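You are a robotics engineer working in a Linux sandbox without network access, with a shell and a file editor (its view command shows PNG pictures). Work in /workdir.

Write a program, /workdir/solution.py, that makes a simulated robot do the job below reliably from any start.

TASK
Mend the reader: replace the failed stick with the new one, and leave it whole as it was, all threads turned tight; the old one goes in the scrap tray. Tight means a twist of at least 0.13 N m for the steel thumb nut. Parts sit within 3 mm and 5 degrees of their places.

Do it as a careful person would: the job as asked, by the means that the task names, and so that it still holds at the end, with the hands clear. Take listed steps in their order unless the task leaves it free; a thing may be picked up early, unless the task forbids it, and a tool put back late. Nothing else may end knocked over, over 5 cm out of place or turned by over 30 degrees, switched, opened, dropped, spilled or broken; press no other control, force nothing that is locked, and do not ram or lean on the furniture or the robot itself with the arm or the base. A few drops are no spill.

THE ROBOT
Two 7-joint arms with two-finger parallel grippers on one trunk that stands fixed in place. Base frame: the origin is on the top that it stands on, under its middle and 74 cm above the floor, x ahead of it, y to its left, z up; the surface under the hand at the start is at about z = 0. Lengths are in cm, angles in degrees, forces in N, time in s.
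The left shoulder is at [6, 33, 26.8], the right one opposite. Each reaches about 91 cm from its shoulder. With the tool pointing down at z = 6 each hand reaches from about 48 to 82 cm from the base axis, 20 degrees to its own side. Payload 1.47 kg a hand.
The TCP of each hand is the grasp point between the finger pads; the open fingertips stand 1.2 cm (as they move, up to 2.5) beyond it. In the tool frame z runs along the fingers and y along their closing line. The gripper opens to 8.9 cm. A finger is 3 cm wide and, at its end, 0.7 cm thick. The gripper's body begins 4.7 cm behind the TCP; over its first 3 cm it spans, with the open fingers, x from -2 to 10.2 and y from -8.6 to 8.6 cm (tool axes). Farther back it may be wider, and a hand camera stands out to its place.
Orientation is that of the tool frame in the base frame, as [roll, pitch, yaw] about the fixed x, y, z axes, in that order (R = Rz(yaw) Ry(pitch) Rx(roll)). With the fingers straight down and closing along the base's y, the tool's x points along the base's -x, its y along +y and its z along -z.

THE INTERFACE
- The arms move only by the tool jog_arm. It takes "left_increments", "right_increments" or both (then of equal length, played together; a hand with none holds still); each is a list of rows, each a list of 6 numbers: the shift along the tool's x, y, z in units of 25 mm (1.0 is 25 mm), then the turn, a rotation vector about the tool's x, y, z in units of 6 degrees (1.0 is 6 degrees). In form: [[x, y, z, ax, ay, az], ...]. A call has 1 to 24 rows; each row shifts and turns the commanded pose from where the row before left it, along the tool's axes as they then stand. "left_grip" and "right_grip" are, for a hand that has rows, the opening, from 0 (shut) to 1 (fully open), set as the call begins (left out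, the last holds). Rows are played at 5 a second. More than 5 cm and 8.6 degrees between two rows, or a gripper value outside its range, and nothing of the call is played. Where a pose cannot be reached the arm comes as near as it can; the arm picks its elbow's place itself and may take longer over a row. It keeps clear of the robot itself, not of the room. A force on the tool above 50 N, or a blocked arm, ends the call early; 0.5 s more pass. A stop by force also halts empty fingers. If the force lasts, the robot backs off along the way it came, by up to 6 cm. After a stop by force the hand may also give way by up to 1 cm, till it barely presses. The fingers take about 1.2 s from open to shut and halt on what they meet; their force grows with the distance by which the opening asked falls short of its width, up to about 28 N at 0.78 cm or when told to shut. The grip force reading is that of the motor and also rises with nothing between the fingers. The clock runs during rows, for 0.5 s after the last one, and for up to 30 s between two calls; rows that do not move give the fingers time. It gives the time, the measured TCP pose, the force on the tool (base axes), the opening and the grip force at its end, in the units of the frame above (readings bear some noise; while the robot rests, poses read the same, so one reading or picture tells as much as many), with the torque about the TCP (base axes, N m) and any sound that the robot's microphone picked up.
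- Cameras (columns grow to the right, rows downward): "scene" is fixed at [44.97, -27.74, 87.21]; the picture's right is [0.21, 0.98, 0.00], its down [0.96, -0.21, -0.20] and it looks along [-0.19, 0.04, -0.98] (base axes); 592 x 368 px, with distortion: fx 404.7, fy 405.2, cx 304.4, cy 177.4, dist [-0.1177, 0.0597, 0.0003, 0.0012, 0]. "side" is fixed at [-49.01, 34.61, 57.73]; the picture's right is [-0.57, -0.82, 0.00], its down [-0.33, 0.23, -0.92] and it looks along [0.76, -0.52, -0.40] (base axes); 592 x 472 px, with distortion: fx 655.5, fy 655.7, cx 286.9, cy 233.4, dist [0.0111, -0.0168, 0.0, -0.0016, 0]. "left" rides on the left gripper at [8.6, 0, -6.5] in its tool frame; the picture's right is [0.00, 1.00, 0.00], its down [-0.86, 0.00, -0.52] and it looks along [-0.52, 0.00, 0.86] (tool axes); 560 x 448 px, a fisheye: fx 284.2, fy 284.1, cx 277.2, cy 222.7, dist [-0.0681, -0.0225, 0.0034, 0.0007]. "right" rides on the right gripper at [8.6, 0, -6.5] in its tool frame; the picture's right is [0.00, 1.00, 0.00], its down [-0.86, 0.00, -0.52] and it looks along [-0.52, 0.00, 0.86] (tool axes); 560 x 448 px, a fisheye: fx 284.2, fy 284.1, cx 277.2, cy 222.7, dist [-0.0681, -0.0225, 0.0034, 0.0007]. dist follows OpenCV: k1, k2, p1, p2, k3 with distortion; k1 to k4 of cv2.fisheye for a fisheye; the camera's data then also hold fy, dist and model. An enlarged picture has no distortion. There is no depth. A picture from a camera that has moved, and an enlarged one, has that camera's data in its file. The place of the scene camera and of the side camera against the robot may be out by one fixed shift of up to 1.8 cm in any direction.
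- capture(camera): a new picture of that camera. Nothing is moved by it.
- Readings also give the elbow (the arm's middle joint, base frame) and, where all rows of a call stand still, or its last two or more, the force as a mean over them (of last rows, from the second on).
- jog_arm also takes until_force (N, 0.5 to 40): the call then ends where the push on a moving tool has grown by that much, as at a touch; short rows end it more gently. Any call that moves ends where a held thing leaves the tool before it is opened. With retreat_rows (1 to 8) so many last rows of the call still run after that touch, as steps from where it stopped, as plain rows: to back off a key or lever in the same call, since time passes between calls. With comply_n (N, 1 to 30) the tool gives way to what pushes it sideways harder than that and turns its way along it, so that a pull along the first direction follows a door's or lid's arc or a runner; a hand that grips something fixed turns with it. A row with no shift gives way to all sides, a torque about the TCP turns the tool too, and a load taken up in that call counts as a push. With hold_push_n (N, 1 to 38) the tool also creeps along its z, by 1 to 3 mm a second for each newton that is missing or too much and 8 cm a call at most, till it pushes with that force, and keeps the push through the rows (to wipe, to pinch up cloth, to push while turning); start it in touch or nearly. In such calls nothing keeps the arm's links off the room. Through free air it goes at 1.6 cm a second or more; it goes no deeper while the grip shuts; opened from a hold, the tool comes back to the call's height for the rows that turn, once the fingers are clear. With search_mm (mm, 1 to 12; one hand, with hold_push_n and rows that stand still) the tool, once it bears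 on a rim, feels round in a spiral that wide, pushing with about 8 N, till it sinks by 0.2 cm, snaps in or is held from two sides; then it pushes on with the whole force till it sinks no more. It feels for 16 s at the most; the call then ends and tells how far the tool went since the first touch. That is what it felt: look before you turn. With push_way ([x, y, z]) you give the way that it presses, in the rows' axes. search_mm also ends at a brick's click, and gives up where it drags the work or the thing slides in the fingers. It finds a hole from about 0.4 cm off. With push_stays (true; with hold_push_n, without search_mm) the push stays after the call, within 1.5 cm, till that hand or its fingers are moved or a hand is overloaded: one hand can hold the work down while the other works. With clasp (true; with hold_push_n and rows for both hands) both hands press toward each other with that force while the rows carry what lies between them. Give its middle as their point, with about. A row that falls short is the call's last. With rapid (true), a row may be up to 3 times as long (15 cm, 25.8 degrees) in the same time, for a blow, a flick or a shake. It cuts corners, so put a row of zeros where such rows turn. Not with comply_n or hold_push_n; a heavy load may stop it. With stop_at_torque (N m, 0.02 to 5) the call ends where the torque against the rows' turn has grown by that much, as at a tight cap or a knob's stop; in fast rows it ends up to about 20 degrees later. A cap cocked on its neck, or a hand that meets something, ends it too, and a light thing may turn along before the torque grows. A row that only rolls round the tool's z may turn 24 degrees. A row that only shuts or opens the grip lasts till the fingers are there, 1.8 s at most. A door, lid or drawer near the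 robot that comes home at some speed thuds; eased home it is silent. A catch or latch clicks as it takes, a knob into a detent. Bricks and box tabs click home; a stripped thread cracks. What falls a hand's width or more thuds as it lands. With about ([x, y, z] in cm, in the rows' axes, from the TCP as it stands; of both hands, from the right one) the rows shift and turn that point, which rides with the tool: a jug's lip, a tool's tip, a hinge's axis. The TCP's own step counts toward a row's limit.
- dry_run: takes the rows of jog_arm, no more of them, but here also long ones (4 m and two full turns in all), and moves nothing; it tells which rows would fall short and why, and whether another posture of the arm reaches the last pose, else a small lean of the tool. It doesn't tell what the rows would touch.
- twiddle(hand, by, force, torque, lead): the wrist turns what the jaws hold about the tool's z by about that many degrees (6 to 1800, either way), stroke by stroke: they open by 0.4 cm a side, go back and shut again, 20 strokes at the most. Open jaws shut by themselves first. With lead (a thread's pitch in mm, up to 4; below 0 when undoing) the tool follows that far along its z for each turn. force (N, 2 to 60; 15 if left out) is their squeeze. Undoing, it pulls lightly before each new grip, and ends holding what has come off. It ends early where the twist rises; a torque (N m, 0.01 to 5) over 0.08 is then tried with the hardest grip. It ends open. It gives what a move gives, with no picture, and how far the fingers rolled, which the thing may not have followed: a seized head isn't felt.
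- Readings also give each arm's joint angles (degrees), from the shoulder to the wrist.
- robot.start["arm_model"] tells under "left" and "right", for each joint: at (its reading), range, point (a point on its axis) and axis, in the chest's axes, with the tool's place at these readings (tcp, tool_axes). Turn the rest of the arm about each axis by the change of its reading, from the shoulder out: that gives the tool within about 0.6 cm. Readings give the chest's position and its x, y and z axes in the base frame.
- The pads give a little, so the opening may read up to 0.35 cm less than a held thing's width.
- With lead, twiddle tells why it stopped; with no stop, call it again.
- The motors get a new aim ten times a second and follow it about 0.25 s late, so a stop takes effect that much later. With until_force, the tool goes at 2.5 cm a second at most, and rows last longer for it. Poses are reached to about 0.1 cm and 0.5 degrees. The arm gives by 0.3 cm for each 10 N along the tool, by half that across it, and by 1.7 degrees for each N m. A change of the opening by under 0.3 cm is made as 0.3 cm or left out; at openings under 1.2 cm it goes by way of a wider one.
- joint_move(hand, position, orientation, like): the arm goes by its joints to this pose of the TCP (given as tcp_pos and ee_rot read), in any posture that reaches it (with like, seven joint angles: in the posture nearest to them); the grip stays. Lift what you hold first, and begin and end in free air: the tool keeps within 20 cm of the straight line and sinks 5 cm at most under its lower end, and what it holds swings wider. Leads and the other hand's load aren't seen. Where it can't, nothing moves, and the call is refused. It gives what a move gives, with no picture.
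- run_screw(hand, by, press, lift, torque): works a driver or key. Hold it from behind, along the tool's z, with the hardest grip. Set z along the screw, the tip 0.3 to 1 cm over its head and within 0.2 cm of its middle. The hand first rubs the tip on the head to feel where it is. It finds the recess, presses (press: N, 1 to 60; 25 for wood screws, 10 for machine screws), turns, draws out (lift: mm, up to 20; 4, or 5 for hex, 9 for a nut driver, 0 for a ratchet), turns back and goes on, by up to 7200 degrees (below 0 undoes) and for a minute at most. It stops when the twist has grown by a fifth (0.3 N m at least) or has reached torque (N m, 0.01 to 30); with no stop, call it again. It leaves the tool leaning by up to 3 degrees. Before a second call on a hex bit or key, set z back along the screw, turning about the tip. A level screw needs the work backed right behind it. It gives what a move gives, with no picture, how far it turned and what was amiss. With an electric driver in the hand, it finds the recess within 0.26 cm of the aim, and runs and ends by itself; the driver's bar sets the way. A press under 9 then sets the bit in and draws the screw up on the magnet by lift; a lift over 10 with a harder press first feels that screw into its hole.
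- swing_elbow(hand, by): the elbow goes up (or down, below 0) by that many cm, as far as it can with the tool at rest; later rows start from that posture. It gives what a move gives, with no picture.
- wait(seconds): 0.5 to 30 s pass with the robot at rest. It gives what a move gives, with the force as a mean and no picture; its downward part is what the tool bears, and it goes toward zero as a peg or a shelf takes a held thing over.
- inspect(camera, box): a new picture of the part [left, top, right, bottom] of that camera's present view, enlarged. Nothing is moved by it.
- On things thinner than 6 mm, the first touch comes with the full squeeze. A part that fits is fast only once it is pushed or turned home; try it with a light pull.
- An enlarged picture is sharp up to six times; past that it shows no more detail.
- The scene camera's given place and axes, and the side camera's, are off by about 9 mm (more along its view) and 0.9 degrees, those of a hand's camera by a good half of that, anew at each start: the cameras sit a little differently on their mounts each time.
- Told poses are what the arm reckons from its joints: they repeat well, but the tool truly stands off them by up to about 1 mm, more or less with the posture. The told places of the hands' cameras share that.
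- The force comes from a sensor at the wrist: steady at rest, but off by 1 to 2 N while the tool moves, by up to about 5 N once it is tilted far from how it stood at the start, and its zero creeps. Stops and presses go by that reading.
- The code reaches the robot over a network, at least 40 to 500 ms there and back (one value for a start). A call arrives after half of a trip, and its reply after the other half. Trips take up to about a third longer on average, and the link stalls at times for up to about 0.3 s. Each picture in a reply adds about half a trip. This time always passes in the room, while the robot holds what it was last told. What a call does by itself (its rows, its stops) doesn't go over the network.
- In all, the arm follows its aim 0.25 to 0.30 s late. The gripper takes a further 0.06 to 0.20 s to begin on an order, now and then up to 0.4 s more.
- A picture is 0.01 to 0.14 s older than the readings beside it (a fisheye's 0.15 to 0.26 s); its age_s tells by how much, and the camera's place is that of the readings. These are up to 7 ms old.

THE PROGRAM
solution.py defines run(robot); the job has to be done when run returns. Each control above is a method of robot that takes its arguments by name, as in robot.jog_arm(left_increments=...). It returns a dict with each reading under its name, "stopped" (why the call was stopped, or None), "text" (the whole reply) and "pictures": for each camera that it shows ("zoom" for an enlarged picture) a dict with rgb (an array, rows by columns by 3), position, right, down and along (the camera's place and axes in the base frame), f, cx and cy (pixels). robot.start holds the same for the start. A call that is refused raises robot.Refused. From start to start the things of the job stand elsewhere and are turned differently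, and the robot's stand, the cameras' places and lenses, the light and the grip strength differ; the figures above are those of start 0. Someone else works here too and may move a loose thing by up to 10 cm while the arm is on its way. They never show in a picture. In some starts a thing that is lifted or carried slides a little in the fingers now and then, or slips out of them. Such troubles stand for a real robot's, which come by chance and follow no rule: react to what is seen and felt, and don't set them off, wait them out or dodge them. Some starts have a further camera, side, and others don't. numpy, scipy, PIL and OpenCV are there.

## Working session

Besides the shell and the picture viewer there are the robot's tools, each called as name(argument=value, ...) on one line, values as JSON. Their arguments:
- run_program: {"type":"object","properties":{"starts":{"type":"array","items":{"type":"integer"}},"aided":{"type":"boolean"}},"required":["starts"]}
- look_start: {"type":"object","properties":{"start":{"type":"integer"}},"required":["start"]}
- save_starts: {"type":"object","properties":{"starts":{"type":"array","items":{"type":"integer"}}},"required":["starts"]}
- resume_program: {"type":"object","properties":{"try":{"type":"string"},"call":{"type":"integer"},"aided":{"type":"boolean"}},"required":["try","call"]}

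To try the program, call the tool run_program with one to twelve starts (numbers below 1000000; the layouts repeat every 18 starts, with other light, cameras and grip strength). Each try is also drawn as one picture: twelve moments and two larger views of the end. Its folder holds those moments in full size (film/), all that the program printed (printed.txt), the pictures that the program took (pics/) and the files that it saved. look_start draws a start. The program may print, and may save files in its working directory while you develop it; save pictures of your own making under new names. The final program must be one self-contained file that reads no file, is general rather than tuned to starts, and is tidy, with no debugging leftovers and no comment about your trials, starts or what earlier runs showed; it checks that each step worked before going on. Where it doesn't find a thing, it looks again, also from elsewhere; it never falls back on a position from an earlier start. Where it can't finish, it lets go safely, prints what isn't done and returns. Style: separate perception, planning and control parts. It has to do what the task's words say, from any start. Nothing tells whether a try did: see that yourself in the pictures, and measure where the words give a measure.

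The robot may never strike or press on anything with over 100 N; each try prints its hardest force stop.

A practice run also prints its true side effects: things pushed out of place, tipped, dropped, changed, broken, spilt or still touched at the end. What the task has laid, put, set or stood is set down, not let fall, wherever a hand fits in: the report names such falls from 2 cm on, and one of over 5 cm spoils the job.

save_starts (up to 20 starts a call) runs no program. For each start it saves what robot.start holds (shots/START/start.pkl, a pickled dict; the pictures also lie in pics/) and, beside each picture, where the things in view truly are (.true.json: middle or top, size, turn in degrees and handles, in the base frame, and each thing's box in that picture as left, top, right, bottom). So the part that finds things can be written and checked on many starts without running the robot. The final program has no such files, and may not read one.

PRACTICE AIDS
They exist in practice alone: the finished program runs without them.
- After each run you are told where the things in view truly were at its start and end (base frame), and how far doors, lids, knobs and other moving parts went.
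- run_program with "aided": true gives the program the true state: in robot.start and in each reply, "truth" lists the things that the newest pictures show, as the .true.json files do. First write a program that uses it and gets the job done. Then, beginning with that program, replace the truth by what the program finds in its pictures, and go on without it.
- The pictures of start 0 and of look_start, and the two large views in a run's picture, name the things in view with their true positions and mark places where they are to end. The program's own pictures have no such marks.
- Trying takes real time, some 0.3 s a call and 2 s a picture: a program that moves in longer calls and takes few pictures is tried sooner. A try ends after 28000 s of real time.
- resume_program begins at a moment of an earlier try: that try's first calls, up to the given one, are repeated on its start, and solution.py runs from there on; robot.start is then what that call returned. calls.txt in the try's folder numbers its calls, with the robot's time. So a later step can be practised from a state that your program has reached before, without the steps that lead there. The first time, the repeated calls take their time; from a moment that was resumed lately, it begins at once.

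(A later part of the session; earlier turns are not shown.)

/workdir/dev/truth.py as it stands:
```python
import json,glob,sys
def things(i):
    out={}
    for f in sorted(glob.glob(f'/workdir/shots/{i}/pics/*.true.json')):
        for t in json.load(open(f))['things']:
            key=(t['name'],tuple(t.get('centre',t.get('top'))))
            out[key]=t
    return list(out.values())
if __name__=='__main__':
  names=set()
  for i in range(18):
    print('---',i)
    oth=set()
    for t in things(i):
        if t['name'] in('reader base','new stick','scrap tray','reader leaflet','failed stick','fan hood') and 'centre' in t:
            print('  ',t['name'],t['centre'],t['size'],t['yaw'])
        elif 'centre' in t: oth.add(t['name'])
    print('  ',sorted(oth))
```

```bash
cd /workdir; ls -R runs/002_start0; cat runs/002_start0/calls.txt; cat > dev/mont.py <<'E'
import sys,cv2,numpy as np,os
def mont(files,out,cols=3,w=592,h=476):
    ims=[]
    for f in files:
        im=cv2.imread(f)
        s=min(w/im.shape[1],h/im.shape[0])
        im=cv2.resize(im,None,fx=s,fy=s,interpolation=cv2.INTER_CUBIC if s>1 else cv2.INTER_AREA)
        c=np.zeros((h,w,3),np.uint8); c[:im.shape[0],:im.shape[1]]=im[:h,:w]
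        cv2.putText(c,os.path.basename(f)[:-4],(3,14),0,0.5,(0,255,255),1)
        ims.append(c)
    while len(ims)%cols: ims.append(np.zeros((h,w,3),np.uint8))
    cv2.imwrite(out,np.vstack([np.hstack(ims[i:i+cols]) for i in range(0,len(ims),cols)]))
if __name__=='__main__':
    a=sys.argv[1:]
    out=a[0]; cols=int(a[1]); w,h=map(int,a[2].split('x'))
    mont(a[3:],out,cols,w,h)
E
python3 dev/mont.py dev/m.png 3 592x476 runs/002_start0/pics/*zoom*.png
```

```text
runs/002_start0:
calls.txt
film
film.png
pics
printed.txt
solution.py

runs/002_start0/film:
00_0s.png
01_0s.png
02_0s.png
03_0s.png
04_0s.png
05_0s.png
06_5s.png
07_5s.png
08_5s.png
09_5s.png
10_5s.png
11_5s.png

runs/002_start0/pics:
000_left.json
000_left.png
000_right.json
000_right.png
000_scene.json
000_scene.png
000_side.json
000_side.png
001_zoom.json
001_zoom.png
002_zoom.json
002_zoom.png
003_zoom.json
003_zoom.png
004_zoom.json
004_zoom.png
005_zoom.json
005_zoom.png
006_zoom.json
006_zoom.png
007_zoom.json
007_zoom.png
008_zoom.json
008_zoom.png
009_zoom.json
009_zoom.png
010_zoom.json
010_zoom.png
1 0.2 s inspect
2 0.8 s inspect
3 1.3 s inspect
4 1.8 s inspect
5 2.4 s inspect
6 2.9 s inspect
7 3.4 s inspect
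8 4.0 s inspect
9 4.5 s inspect
10 5.0 s inspect
```

View /workdir/dev/m.png

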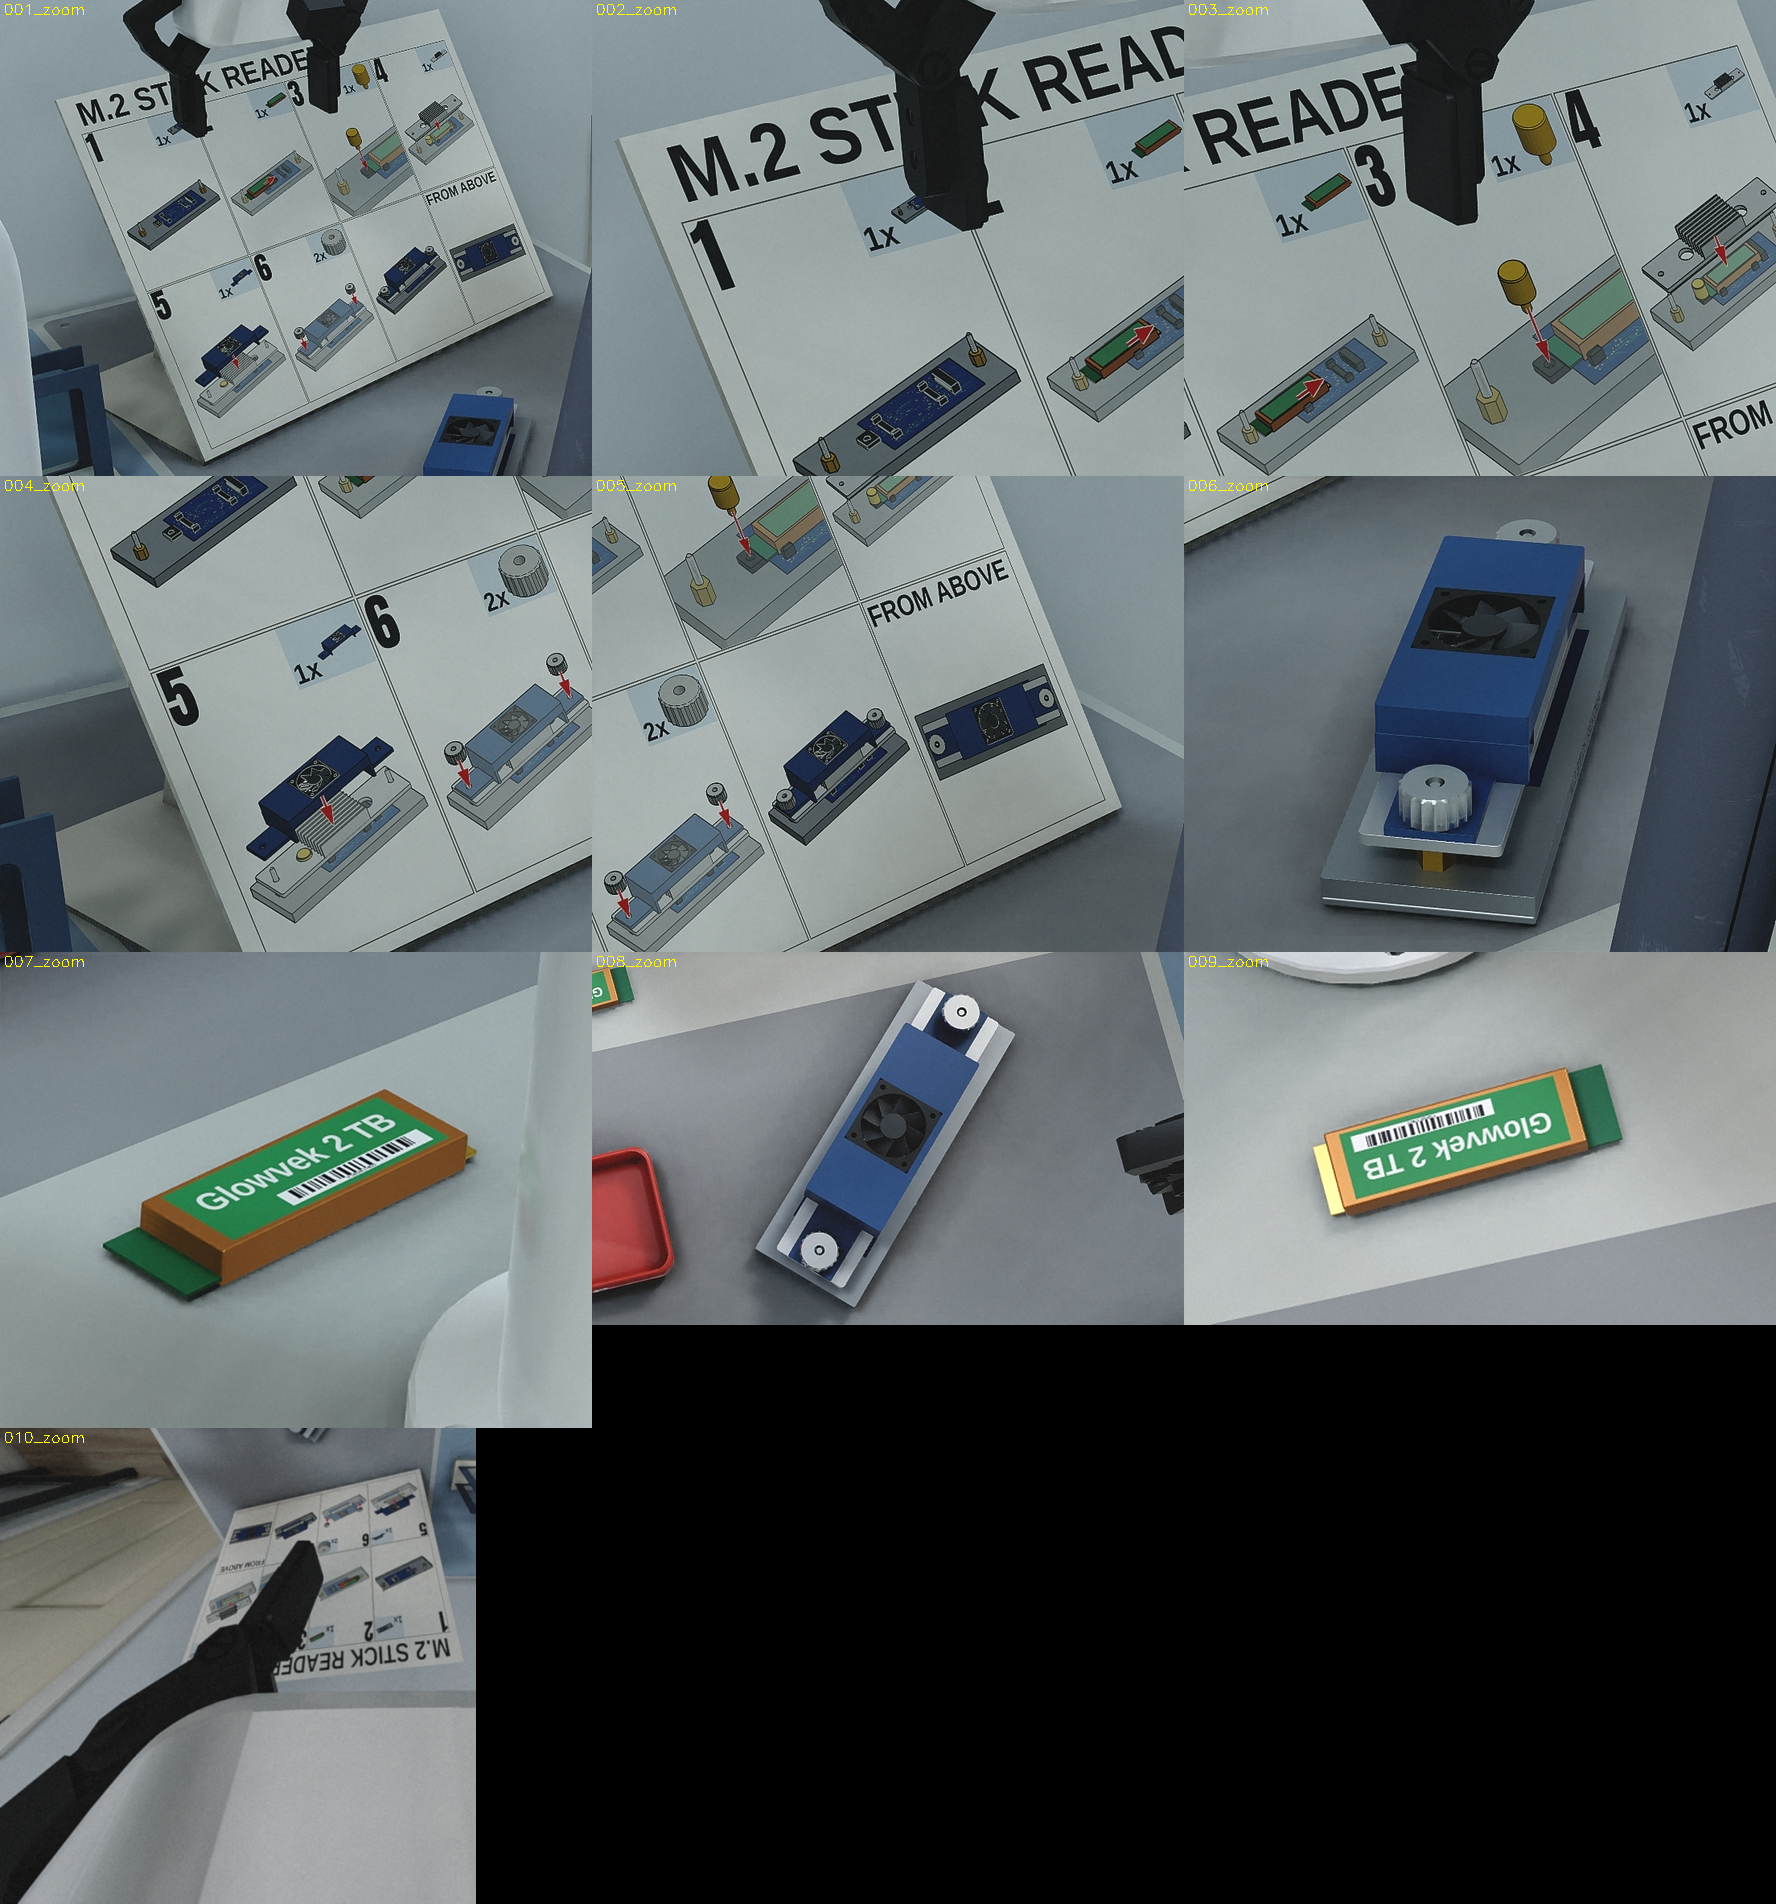

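```bash
cd /workdir; python3 -c "
import sys; sys.path.insert(0,'dev')
from truth import things
import numpy as np
for i in (6,7,10,12):
    T=things(i)
    b=[t for t in T if t['name']=='reader base'][0]
    a=np.radians(b['yaw']); R=np.array([[np.cos(a),np.sin(a)],[-np.sin(a),np.cos(a)]])
    for t in T:
        if t['name'] in ('retaining plug','failed stick','steel thumb nut','heat sink','fan hood','reader base'):
            print(i,t, np.round(R@(np.array(t['centre'][:2])-b['centre'][:2]),2))
"; python3 -c "
import pickle
for i in range(18):
    s=pickle.load(open(f'/workdir/shots/{i}/start.pkl','rb'))
    print(i,s['arm_model']['left']['point'][0],s['arm_model']['right']['point'][0],s['left_joint angles'],s['right_joint angles'],[ (c,p['rgb'].shape[:2],p['f']) for c,p in s['pictures'].items() if c!='left'], s['pictures']['side']['position'])
"
```

```text
6 {'name': 'reader base', 'centre': [18.1, 5.8, 2.0], 'size': [18.8, 6.6, 3.9], 'yaw': -55.0, 'tilt': 0, 'foot_top_z': [0.0, 3.9], 'box': [281, 347, 443, 391]} [0. 0.]
6 {'name': 'heat sink', 'centre': [18.1, 5.8, 3.1], 'size': [18.0, 4.4, 1.7], 'yaw': -55.0, 'tilt': 0, 'foot_top_z': [2.2, 3.9], 'box': [289, 342, 438, 371]} [0. 0.]
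6 {'name': 'fan hood', 'centre': [18.1, 5.8, 3.8], 'size': [18.0, 4.8, 2.4], 'yaw': -55.0, 'tilt': 0, 'foot_top_z': [2.6, 5.0], 'box': [291, 321, 436, 368]} [0. 0.]
6 {'name': 'retaining plug', 'centre': [15.7, 9.2, 1.8], 'size': [1.5, 1.5, 2.1], 'yaw': -55.0, 'tilt': 0, 'foot_top_z': [0.8, 2.9], 'box': [387, 353, 396, 360]} [-4.16 -0.02]
6 {'name': 'steel thumb nut', 'centre': [13.5, 12.3, 3.5], 'size': [2.2, 2.2, 1.1], 'yaw': -55.0, 'tilt': 0, 'foot_top_z': [2.9, 4.0], 'box': [415, 347, 434, 363]} [-7.96 -0.04]
6 {'name': 'steel thumb nut', 'centre': [22.7, -0.8, 3.5], 'size': [2.2, 2.2, 1.1], 'yaw': -55.0, 'tilt': 0, 'foot_top_z': [2.9, 4.0], 'box': [294, 329, 311, 342]} [ 8.04 -0.02]
6 {'name': 'failed stick', 'centre': [18.3, 5.5, 1.8], 'size': [2.2, 0.8, 8.2], 'yaw': 35.0, 'tilt': 90, 'foot_top_z': [1.4, 2.2], 'box': [327, 357, 387, 368]} [ 0.36 -0.01]
7 {'name': 'reader base', 'centre': [36.9, -3.7, 2.0], 'size': [18.8, 6.6, 3.9], 'yaw': -64.0, 'tilt': 0, 'foot_top_z': [0.0, 3.9], 'box': [291, 280, 363, 299]} [0. 0.]
7 {'name': 'heat sink', 'centre': [36.9, -3.7, 3.1], 'size': [18.0, 4.4, 1.7], 'yaw': -64.0, 'tilt': 0, 'foot_top_z': [2.2, 3.9], 'box': [295, 274, 358, 290]} [0. 0.]
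7 {'name': 'fan hood', 'centre': [36.9, -3.7, 3.8], 'size': [18.0, 4.8, 2.4], 'yaw': -64.0, 'tilt': 0, 'foot_top_z': [2.6, 5.0], 'box': [298, 266, 356, 288]} [0. 0.]
7 {'name': 'steel thumb nut', 'centre': [33.4, 3.5, 3.5], 'size': [2.2, 2.2, 1.1], 'yaw': -64.0, 'tilt': 0, 'foot_top_z': [2.9, 4.0], 'box': [299, 269, 304, 275]} [-8.01  0.01]
7 {'name': 'steel thumb nut', 'centre': [40.5, -10.8, 3.5], 'size': [2.2, 2.2, 1.1], 'yaw': -64.0, 'tilt': 0, 'foot_top_z': [2.9, 4.0], 'box': [346, 280, 355, 286]} [7.96 0.12]
7 {'name': 'failed stick', 'centre': [37.1, -3.9, 1.8], 'size': [2.2, 0.8, 8.2], 'yaw': 26.0, 'tilt': 90, 'foot_top_z': [1.4, 2.2], 'box': [313, 282, 335, 289]} [0.27 0.09]
10 {'name': 'reader base', 'centre': [21.5, 2.7, 2.0], 'size': [18.8, 6.6, 3.9], 'yaw': -88.0, 'tilt': 0, 'foot_top_z': [0.0, 3.9], 'box': [122, 368, 297, 433]} [0. 0.]
10 {'name': 'heat sink', 'centre': [21.5, 2.7, 3.1], 'size': [18.0, 4.4, 1.7], 'yaw': -88.0, 'tilt': 0, 'foot_top_z': [2.2, 3.9], 'box': [131, 360, 288, 409]} [0. 0.]
10 {'name': 'fan hood', 'centre': [21.5, 2.7, 3.8], 'size': [18.0, 4.8, 2.4], 'yaw': -88.0, 'tilt': 0, 'foot_top_z': [2.6, 5.0], 'box': [135, 339, 284, 403]} [0. 0.]
10 {'name': 'steel thumb nut', 'centre': [21.2, 10.7, 3.5], 'size': [2.2, 2.2, 1.1], 'yaw': -88.0, 'tilt': 0, 'foot_top_z': [2.9, 4.0], 'box': [138, 380, 161, 397]} [-8.01 -0.02]
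10 {'name': 'steel thumb nut', 'centre': [21.7, -5.3, 3.5], 'size': [2.2, 2.2, 1.1], 'yaw': -88.0, 'tilt': 0, 'foot_top_z': [2.9, 4.0], 'box': [262, 345, 279, 360]} [ 8.   -0.08]
10 {'name': 'failed stick', 'centre': [21.5, 2.4, 1.8], 'size': [2.2, 0.8, 8.2], 'yaw': 2.0, 'tilt': 90, 'foot_top_z': [1.4, 2.2], 'box': [191, 379, 249, 398]} [ 0.3  -0.01]
12 {'name': 'reader base', 'centre': [32.8, -4.5, 2.0], 'size': [18.8, 6.6, 3.9], 'yaw': -50.0, 'tilt': 0, 'foot_top_z': [0.0, 3.9], 'box': [150, 327, 299, 366]} [0. 0.]
12 {'name': 'heat sink', 'centre': [32.8, -4.5, 3.1], 'size': [18.0, 4.4, 1.7], 'yaw': -50.0, 'tilt': 0, 'foot_top_z': [2.2, 3.9], 'box': [158, 321, 293, 349]} [0. 0.]
12 {'name': 'fan hood', 'centre': [32.8, -4.5, 3.8], 'size': [18.0, 4.8, 2.4], 'yaw': -50.0, 'tilt': 0, 'foot_top_z': [2.6, 5.0], 'box': [161, 300, 289, 344]} [0. 0.]
12 {'name': 'steel thumb nut', 'centre': [27.7, 1.6, 3.5], 'size': [2.2, 2.2, 1.1], 'yaw': -50.0, 'tilt': 0, 'foot_top_z': [2.9, 4.0], 'box': [165, 307, 179, 320]} [-7.95  0.01]
12 {'name': 'steel thumb nut', 'centre': [37.9, -10.6, 3.5], 'size': [2.2, 2.2, 1.1], 'yaw': -50.0, 'tilt': 0, 'foot_top_z': [2.9, 4.0], 'box': [268, 326, 286, 340]} [ 7.95 -0.01]
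12 {'name': 'failed stick', 'centre': [33.0, -4.7, 1.8], 'size': [2.2, 0.8, 8.2], 'yaw': 40.0, 'tilt': 90, 'foot_top_z': [1.4, 2.2], 'box': [195, 333, 247, 346]} [0.28 0.02]
0 [6.0, 33.0, 0.0] [6.0, -33.0, 0.0] [43.9, 3.7, 4.9, 100.9, -0.3, 75.3, -131.1] [-66.9, -37.5, 35.4, 137.6, 21.3, 75.3, 136.9] [('scene', (368, 592), 404.7), ('right', (448, 560), 284.2), ('side', (472, 592), 655.5)] [-49.01  34.61  57.73]
1 [6.0, 33.0, 0.0] [6.0, -33.0, 0.0] [44.5, -16.3, -7.4, 122.9, -2.2, 73.3, -142.0] [72.0, -46.8, -40.0, 126.2, -28.0, 92.7, -139.3] [('scene', (368, 592), 450.7), ('right', (448, 560), 284.2), ('side', (472, 592), 655.5)] [12.43 62.44 32.88]
2 [6.0, 33.0, 0.0] [6.0, -33.0, 0.0] [35.8, -10.7, 3.5, 114.2, 0.7, 76.5, -141.0] [79.1, -34.8, -46.8, 124.9, -25.0, 81.4, -138.2] [('scene', (368, 592), 456.6), ('right', (448, 560), 284.2), ('side', (472, 592), 655.5)] [   3.89 -115.36   40.27]
3 [6.0, 33.0, 0.0] [6.0, -33.0, 0.0] [61.7, -33.6, -24.7, 126.2, -13.4, 85.2, -138.0] [59.2, -28.5, -22.3, 123.5, -10.6, 83.2, -139.4] [('scene', (368, 592), 456.6), ('right', (448, 560), 284.2), ('side', (472, 592), 655.5)] [ 6.82 71.14 48.13]
4 [6.0, 33.0, 0.0] [6.0, -33.0, 0.0] [53.3, -29.6, -18.7, 127.1, -9.2, 81.3, -141.6] [42.3, -8.1, -13.6, 118.1, -2.0, 69.9, -150.5] [('scene', (368, 592), 435.8), ('right', (448, 560), 284.2), ('side', (472, 592), 655.5)] [-31.77  44.17  98.64]
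5 [6.0, 33.0, 0.0] [6.0, -33.0, 0.0] [28.5, -1.3, 3.8, 113.5, 0.1, 67.8, -147.8] [70.4, -51.1, -40.2, 131.1, -30.4, 92.0, -138.7] [('scene', (368, 592), 407.9), ('right', (448, 560), 284.2), ('side', (472, 592), 655.5)] [17.16 65.21 29.36]
6 [6.0, 33.0, 0.0] [6.0, -33.0, 0.0] [83.3, -34.5, -62.6, 125.8, -31.5, 74.2, -145.0] [60.7, -25.1, -22.6, 121.3, -9.5, 82.1, -138.7] [('scene', (368, 592), 451.0), ('right', (448, 560), 284.2), ('side', (472, 592), 655.5)] [59.84 68.68 31.52]
7 [6.0, 33.0, 0.0] [6.0, -33.0, 0.0] [59.3, -20.1, -21.1, 124.2, -7.4, 74.8, -138.6] [72.8, -45.7, -40.0, 124.4, -27.5, 93.2, -139.3] [('scene', (368, 592), 456.6), ('right', (448, 560), 284.2), ('side', (472, 592), 655.5)] [ -21.92 -155.59   43.02]
8 [6.0, 33.0, 0.0] [6.0, -33.0, 0.0] [39.7, -10.4, -12.9, 123.3, -2.6, 66.9, -152.0] [99.2, -29.7, -85.8, 112.7, -31.2, 72.4, -155.6] [('scene', (368, 592), 358.2), ('right', (448, 560), 284.2), ('side', (472, 592), 655.5)] [ -75.8  -118.4    72.95]
9 [6.0, 33.0, 0.0] [6.0, -33.0, 0.0] [38.3, 1.1, 7.7, 114.0, -0.2, 65.0, -133.9] [-69.2, -23.1, 38.0, 129.3, 14.9, 69.9, 141.3] [('scene', (368, 592), 456.6), ('right', (448, 560), 284.2), ('side', (472, 592), 655.5)] [-14.27  35.07  47.77]
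10 [6.0, 33.0, 0.0] [6.0, -33.0, 0.0] [26.8, -5.8, 2.6, 115.0, 0.3, 70.7, -150.7] [61.9, -31.7, -24.9, 126.8, -12.9, 82.7, -138.0] [('scene', (368, 592), 399.1), ('right', (448, 560), 284.2), ('side', (472, 592), 655.5)] [-36.94  40.53  29.16]
11 [6.0, 33.0, 0.0] [6.0, -33.0, 0.0] [27.9, 4.0, 9.0, 99.0, -0.6, 77.0, -143.0] [-102.7, -17.7, 86.0, 114.1, 19.0, 68.2, 155.8] [('scene', (368, 592), 350.7), ('right', (448, 560), 284.2), ('side', (472, 592), 655.5)] [ 20.93 -92.29  36.42]
12 [6.0, 33.0, 0.0] [6.0, -33.0, 0.0] [39.9, -12.1, -1.1, 116.4, -0.2, 75.7, -141.1] [101.6, -33.1, -85.4, 108.0, -33.9, 77.4, -154.4] [('scene', (368, 592), 456.6), ('right', (448, 560), 284.2), ('side', (472, 592), 655.5)] [ 12.75 -83.04  30.56]
13 [6.0, 33.0, 0.0] [6.0, -33.0, 0.0] [40.3, -8.6, 0.4, 115.1, 0.1, 73.5, -139.3] [71.9, -47.6, -39.4, 125.6, -28.0, 94.3, -139.4] [('scene', (368, 592), 440.0), ('right', (448, 560), 284.2), ('side', (472, 592), 655.5)] [-55.17  54.64  52.08]
14 [6.0, 33.0, 0.0] [6.0, -33.0, 0.0] [31.7, -6.2, -2.7, 118.4, -0.3, 67.7, -150.8] [80.4, -30.9, -48.3, 124.1, -23.0, 78.5, -138.7] [('scene', (368, 592), 444.8), ('right', (448, 560), 284.2), ('side', (472, 592), 655.5)] [ -0.31 -75.59  28.76]
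15 [6.0, 33.0, 0.0] [6.0, -33.0, 0.0] [33.4, 18.0, 14.1, 89.7, -4.5, 72.9, -131.8] [-72.6, -15.3, 0.8, 118.3, 0.2, 77.0, 108.2] [('scene', (368, 592), 456.6), ('right', (448, 560), 284.2), ('side', (472, 592), 524.8)] [-5.14 32.2  50.94]
16 [6.0, 33.0, 0.0] [6.0, -33.0, 0.0] [60.7, -20.7, -21.7, 118.8, -7.6, 80.5, -138.4] [72.0, -45.6, -43.3, 132.5, -29.5, 84.8, -138.6] [('scene', (368, 592), 451.3), ('right', (448, 560), 284.2), ('side', (472, 592), 655.5)] [ 17.68 -81.53  40.11]
17 [6.0, 33.0, 0.0] [6.0, -33.0, 0.0] [39.8, -12.6, -1.3, 117.0, -0.3, 75.6, -141.3] [73.0, -43.8, -41.7, 127.1, -27.5, 88.7, -139.1] [('scene', (368, 592), 456.6), ('right', (448, 560), 284.2), ('side', (472, 592), 655.5)] [ -1.78 -85.26  43.44]
```

```bash
cd /workdir; cat > dev/lib.py <<'E'
import numpy as np, cv2, pickle, json
from scipy.spatial.transform import Rotation as Rot
np.set_printoptions(precision=3,suppress=True,linewidth=160)
def rz(d): return Rot.from_euler('z',d,degrees=True).as_matrix()
def ry(d): return Rot.from_euler('y',d,degrees=True).as_matrix()
def rx(d): return Rot.from_euler('x',d,degrees=True).as_matrix()
def tool(az,tilt=0):
    """camera side (tool x) toward azimuth az; tilt>0 leans the wrist toward the camera side, <0 away from it"""
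    return rz(az)@ry(tilt)@np.diag([1.,-1,-1])
class Bot:
    def __init__(s,robot):
        s.r=robot; s.last=dict(robot.start); s.shots=[]; s.truth=robot.start.get('truth')
    def call(s,name,**k):
        r=getattr(s.r,name)(**k)
        for a,b in r.items(): s.last[a]=b
        if r.get('truth'): s.truth=r['truth']
        return r
    def pose(s,h):
        return np.array(s.last[h+'_tcp_pos']),Rot.from_euler('xyz',s.last[h+'_ee_rot'],degrees=True).as_matrix()
    def rows(s,p0,R0,p1,R1,step=3.,astep=7.,turn=None):
        rv=Rot.from_matrix(R0.T@R1).as_rotvec() if turn is None else turn
        n=int(max(1,np.ceil(np.linalg.norm(p1-p0)/step),np.ceil(np.degrees(np.linalg.norm(rv))/astep)))
        out=[];R=R0;dR=Rot.from_rotvec(rv/n).as_matrix()
        for i in range(n):
            out.append(list(R.T@(p1-p0)/n/2.5)+list(np.degrees(rv)/n/6)); R=R@dR
        return [[float(x) for x in r] for r in out]
    def go(s,h,p=None,R=None,grip=None,step=3.,astep=7.,fine=0,**k):
        p0,R0=s.pose(h); p=p0 if p is None else np.array(p,float); R=R0 if R is None else R
        rows=s.rows(p0,R0,p,R,step,astep)
        for i in range(0,len(rows),24):
            kw={h+'_increments':rows[i:i+24]}
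            if grip is not None: kw[h+'_grip']=grip
            r=s.call('jog_arm',**kw,**k)
            if r['stopped']: print('  STOP',h,r['stopped']); return r
        for _ in range(fine):
            r=s.go(h,p,R)
        return r
    def grip(s,h,w,n=1):
        return s.call('jog_arm',**{h+'_increments':[[0]*6]*n,h+'_grip':float(w)/8.9})
    def jm(s,h,p,R,like=None):
        k={} if like is None else {'like':[float(x) for x in like]}
        return s.call('joint_move',hand=h,position=[float(x) for x in p],orientation=[float(x) for x in Rot.from_matrix(R).as_euler('xyz',degrees=True)],**k)
    def say(s,h,tag=''):
        L=s.last
        print(tag,h[0],'t',L['time_s'],'p',L[h+'_tcp_pos'],'r',L[h+'_ee_rot'],'F',L[h+'_force'],'T',L[h+'_wrist_torque'],'w',L[h+'_grip_width'],'ff',L[h+'_finger_force'],'q',L[h+'_joint angles'])
    def extra(s,r):
        ls=[l for l in r['text'].split('\n') if not l.startswith(('left_','right_','time_s','chest'))]
        if ls: print('   >>',' | '.join(ls))
    def thing(s,name):
        return [t for t in s.truth if t['name']==name and 'centre' in t]
    def show(s,*names):
        for t in s.truth:
            if t['name'] in names and 'centre' in t: print('   T',t['name'],t['centre'],t['yaw'],t['tilt'],t['foot_top_z'])
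    def snap(s,cam,tag,box=None):
        r=s.call('capture',camera=cam) if box is None else s.call('inspect',camera=cam,box=[int(x) for x in box])
        pic=r['pictures'][cam if box is None else 'zoom']
        rec=dict(pic=pic,tag=tag,cam=cam,truth=r.get('truth'),state={k:v for k,v in s.last.items() if k.startswith(('left_','right_'))})
        s.shots.append(rec)
        cv2.imwrite(f's_{tag}.png',pic['rgb'][:,:,::-1])
        pickle.dump(s.shots,open('shots.pkl','wb'))
        if box is None: s.last['cam_'+cam]=pic
        return pic
    def zoom(s,cam,tag,P,rad):
        if cam in('left','right'):
            p,R=s.pose(cam); c=dict(s.hand0); c.update(position=p+R@[8.6,0,-6.5],right=R@[0,1,0],down=R@[-0.856,0,-0.517],along=R@[-0.517,0,0.856])
        else: c=s.cams[cam]
        uv=project(c,np.array([P],float))[0]; d=np.linalg.norm(np.array(P)-c['position']); r=rad/d*c['f']
        return s.snap(cam,tag,[uv[0]-r,uv[1]-r*.8,uv[0]+r,uv[1]+r*.8])
    def setcams(s,start):
        s.cams=pickle.load(open(f'/workdir/shots/{start}/start.pkl','rb'))['pictures']; s.hand0=s.cams['left']
def project(c,P):
    Q=(P-c['position'])@np.array([c['right'],c['down'],c['along']]).T
    x,y=Q[:,0]/Q[:,2],Q[:,1]/Q[:,2]; m=c.get('model'); d=c.get('dist')
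    if m=='fisheye':
        r=np.hypot(Q[:,0],Q[:,1])+1e-12; t=np.arctan2(r,Q[:,2]); td=t*(1+d[0]*t**2+d[1]*t**4+d[2]*t**6+d[3]*t**8); x,y=Q[:,0]/r*td,Q[:,1]/r*td
    elif m=='radial':
        r2=x*x+y*y; k=1+d[0]*r2+d[1]*r2**2+d[4]*r2**3
        x,y=x*k+2*d[2]*x*y+d[3]*(r2+2*x*x),y*k+d[2]*(r2+2*y*y)+2*d[3]*x*y
    return np.c_[c['f']*x+c['cx'],c.get('fy',c['f'])*y+c['cy']]
E
cat > solution.py <<'E'
import sys; sys.path.insert(0,'/workdir/dev')
from lib import *
def run(robot):
    b=Bot(robot); b.setcams(1)
    base=b.thing('reader base')[0]; print(base)
    c=np.array(base['centre']); c[2]=0; yaw=base['yaw']; W=lambda x,y,z: c+rz(yaw)@[x,y,z]
    r=b.go('left',[30,30,30],tool(180)); b.extra(r); b.say('left'); print(list(r.keys()), list(r['pictures']))
    r=b.go('right',W(8,0,14),tool(180)); b.say('right'); print(W(8,0,14))
    r=b.go('right',W(8,0,14),tool(180)); b.say('right')
    b.snap('right','a')
    b.zoom('right','b',W(8,0,3.5),3)
    b.zoom('right','c',W(0,0,3.5),11)
    r=b.go('right',W(8,0,7),tool(yaw-90),grip=0.4,fine=1); b.say('right');print(W(8,0,7))
    b.snap('right','d')
    b.zoom('right','e',W(8,0,4.5),3)
    b.zoom('side','f',W(8,0,10),10)
    r=b.go('right',W(8,0,4.8),step=.5,fine=1); b.say('right')
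    b.zoom('side','g',W(8,0,4),4)
    b.zoom('right','h',W(8,0,4.5),3)
    r=b.grip('right',0); b.say('right'); b.extra(r)
    b.zoom('right','i',W(8,0,4.5),3)
    b.zoom('side','j',W(8,0,4),4)
E
```

```text
(no output)
```

run_program(starts=[1], aided=true)

```text
start 1: the program ran to its end; ended at 21 s after 18 calls; force stops 1, the hardest at 72 N; side effects: nvme hood is still touched; picture: runs/003_start1/film.png
truly, at the start (base frame, cm): reader base middle [32.9, -3.1, 2.0], turned -117.0 degrees; heat sink middle [32.9, -3.1, 3.1], turned -117.0 degrees; fan hood middle [32.9, -3.1, 3.8], turned -117.0 degrees; new stick middle [20.9, -22.6, 0.4], turned -9.0 degrees; steel thumb nut middle [36.5, 4.0, 3.5], turned -117.0 degrees; steel thumb nut middle [29.2, -10.2, 3.5], turned -117.0 degrees; scrap tray top [30.0, -23.3, 0.4], turned -90.0 degrees; side panel middle [38.5, 26.7, 5.8], turned -90.0 degrees; side panel middle [42.1, 26.7, 5.8], turned -90.0 degrees; red thumb nut middle [28.5, 18.2, 0.6], turned -90.0 degrees; side panel holder middle [40.0, 26.7, 0.8], turned -90.0 degrees; red thumb nut middle [28.5, 23.7, 0.6], turned -90.0 degrees; backup cell middle [19.5, 19.2, 2.5], turned -90.0 degrees; scrap tray middle [30.0, -23.3, 1.1], turned -90.0 degrees; case fan middle [20.5, 25.7, 2.9], turned -90.0 degrees; red thumb nut middle [28.5, 29.2, 0.6], turned -90.0 degrees
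truly, at the end (base frame, cm): reader base middle [32.9, -3.1, 2.0], turned -117.0 degrees; heat sink middle [32.9, -3.1, 3.1], turned -117.0 degrees; fan hood middle [32.9, -3.1, 3.8], turned -117.0 degrees; new stick middle [20.9, -22.6, 0.4], turned -9.0 degrees; steel thumb nut middle [36.5, 4.0, 3.5], turned -117.0 degrees; steel thumb nut middle [29.2, -10.2, 3.5], turned -116.0 degrees; scrap tray top [30.0, -23.3, 0.4], turned -90.0 degrees; scrap tray middle [30.0, -23.3, 1.1], turned -90.0 degrees; side panel middle [38.5, 26.7, 5.8], turned -90.0 degrees; side panel middle [42.1, 26.7, 5.8], turned -90.0 degrees; controller card middle [20.5, 35.9, 4.3], turned -90.0 degrees; dust filter middle [20.5, 29.1, 4.0], turned -90.0 degrees; red thumb nut middle [28.5, 18.2, 0.6], turned -90.0 degrees; case fan middle [20.5, 25.7, 2.9], turned -90.0 degrees; cache module middle [20.5, 32.5, 2.4], turned -90.0 degrees; red thumb nut middle [28.5, 29.2, 0.6], turned -90.0 degrees
{'name': 'reader base', 'centre': [32.9, -3.1, 2.0], 'size': [18.8, 6.6, 3.9], 'yaw': -117.0, 'tilt': 0, 'foot_top_z': [0.0, 3.9]}
   >> left joints allow a turn about the tool's z of: [100.0, -360.0]
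 l t 2.4 p [29.96, 29.96, 29.96] r [-179.8, 0.0, -179.9] F [0.2, -0.1, 0.4] T [0.02, 0.02, 0.0] w 8.89 ff 0.0 q [34.2, -51.3, -17.5, 143.2, -13.5, 86.7, -156.2]
['stopped', 'text', 'time_s', 'left_tcp_pos', 'left_ee_rot', 'left_force', 'left_wrist_torque', 'left_grip_width', 'left_finger_force', 'left_joint angles', 'left_elbow', 'right_tcp_pos', 'right_ee_rot', 'right_force', 'right_wrist_torque', 'right_grip_width', 'right_finger_force', 'right_joint angles', 'right_elbow', "left joints allow a turn about the tool's z of", 'chest position', 'chest axes', 'truth', 'pictures'] []
 r t 5.3 p [29.23, -10.22, 13.87] r [-179.8, -0.1, -180.0] F [-0.2, -0.1, 0.2] T [0.04, -0.04, 0.0] w 8.89 ff 0.2 q [85.5, -26.9, -41.2, 152.4, -22.7, 51.0, -117.6]
[ 29.268 -10.228  14.   ]
 r t 6.4 p [29.33, -10.23, 14.12] r [180.0, 0.0, -180.0] F [-0.1, -0.3, -0.3] T [0.05, -0.01, 0.0] w 8.89 ff 0.1 q [85.4, -27.3, -41.1, 152.2, -22.7, 51.3, -117.8]
 r t 11.0 p [29.26, -10.21, 7.04] r [179.8, 0.0, 152.9] F [-1.2, -1.7, -1.0] T [-0.04, 0.02, 0.0] w 3.48 ff 0.1 q [83.8, -13.0, -41.9, 157.4, -15.8, 33.1, -97.0]
[ 29.268 -10.228   7.   ]
  STOP right stopped in row 1 (right hand): the force on the tool passed its limit at 72 N (the readings are from after the stop); the commanded pose is now the measured one
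 r t 16.4 p [29.61, -9.55, 6.35] r [179.4, -0.3, 153.2] F [-1.9, -1.7, 3.3] T [0.02, 0.01, -0.02] w 4.2 ff 0.0 q [85.5, -9.9, -43.0, 156.7, -12.2, 30.7, -99.8]
 r t 19.2 p [29.81, -9.3, 6.58] r [178.6, -0.3, 153.3] F [0.2, 1.5, 5.9] T [0.11, -0.06, 0.0] w 0.0 ff 17.3 q [85.4, -10.2, -43.0, 156.6, -12.4, 30.2, -99.9]
   >> right joints allow a turn about the tool's z of: [280.0, -110.0] | stops so far: 1, the hardest at 72 N
```

```bash
cd /workdir; ls runs/003_start1; python3 dev/mont.py dev/m.png 3 560x448 runs/003_start1/s_[a-i].png
```

```text
calls.txt
film
film.png
pics
printed.txt
s_a.png
s_b.png
s_c.png
s_d.png
s_e.png
s_f.png
s_g.png
s_h.png
s_i.png
s_j.png
shots.pkl
solution.py
```

View /workdir/dev/m.png

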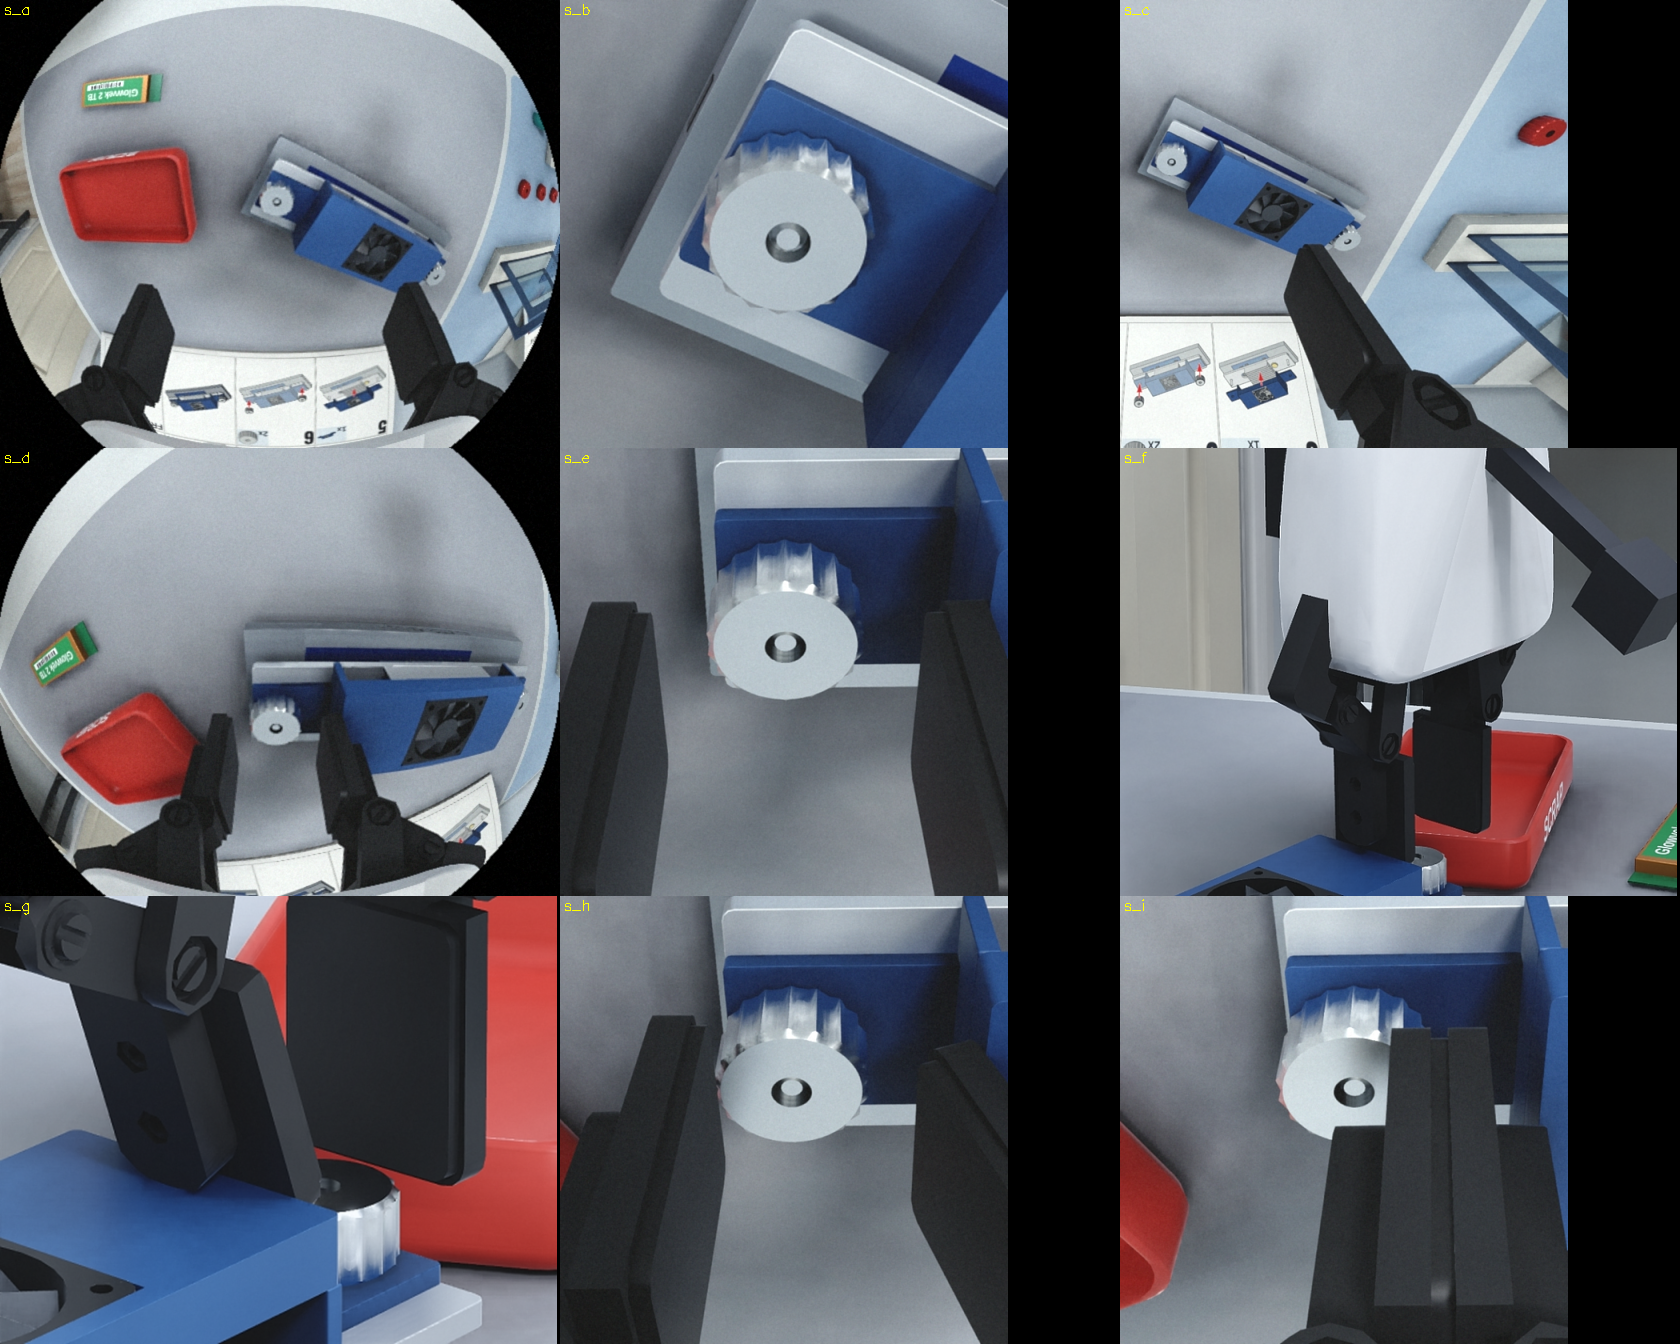

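```bash
cd /workdir; cat > solution.py <<'E'
import sys; sys.path.insert(0,'/workdir/dev')
from lib import *
def run(robot):
    b=Bot(robot); b.setcams(1)
    base=b.thing('reader base')[0]
    c=np.array(base['centre']); c[2]=0; yaw=base['yaw']; W=lambda x,y,z: c+rz(yaw)@[x,y,z]
    r=b.go('left',[30,30,30],tool(180))
    r=b.go('right',W(8,0,14),tool(yaw+180),grip=3.2/8.9); b.say('right'); b.extra(r)
    r=b.go('right',W(8,0,8),tool(yaw+180),fine=1); b.say('right');print(W(8,0,8))
    b.zoom('right','a',W(8,0,4.5),3)
    r=b.go('right',W(8,0,5.75),tool(yaw+180),step=.5,until_force=5); b.say('right');print(W(8,0,5.75))
    b.zoom('right','b',W(8,0,4),3)
    b.zoom('side','c',W(8,0,4),4)
    r=b.grip('right',0); b.say('right'); b.extra(r)
    b.zoom('right','d',W(8,0,4),3)
    for i in range(6):
        r=b.call('jog_arm',right_increments=[[0,0,0,0,0,-.5]]+[[0]*6]*3); b.say('right'); b.extra(r)
    b.zoom('right','e',W(8,0,4),3); b.show('reader base','steel thumb nut')
    b.zoom('side','f',W(8,0,4),4); b.show('reader base','steel thumb nut')
E
```

```text
(no output)
```

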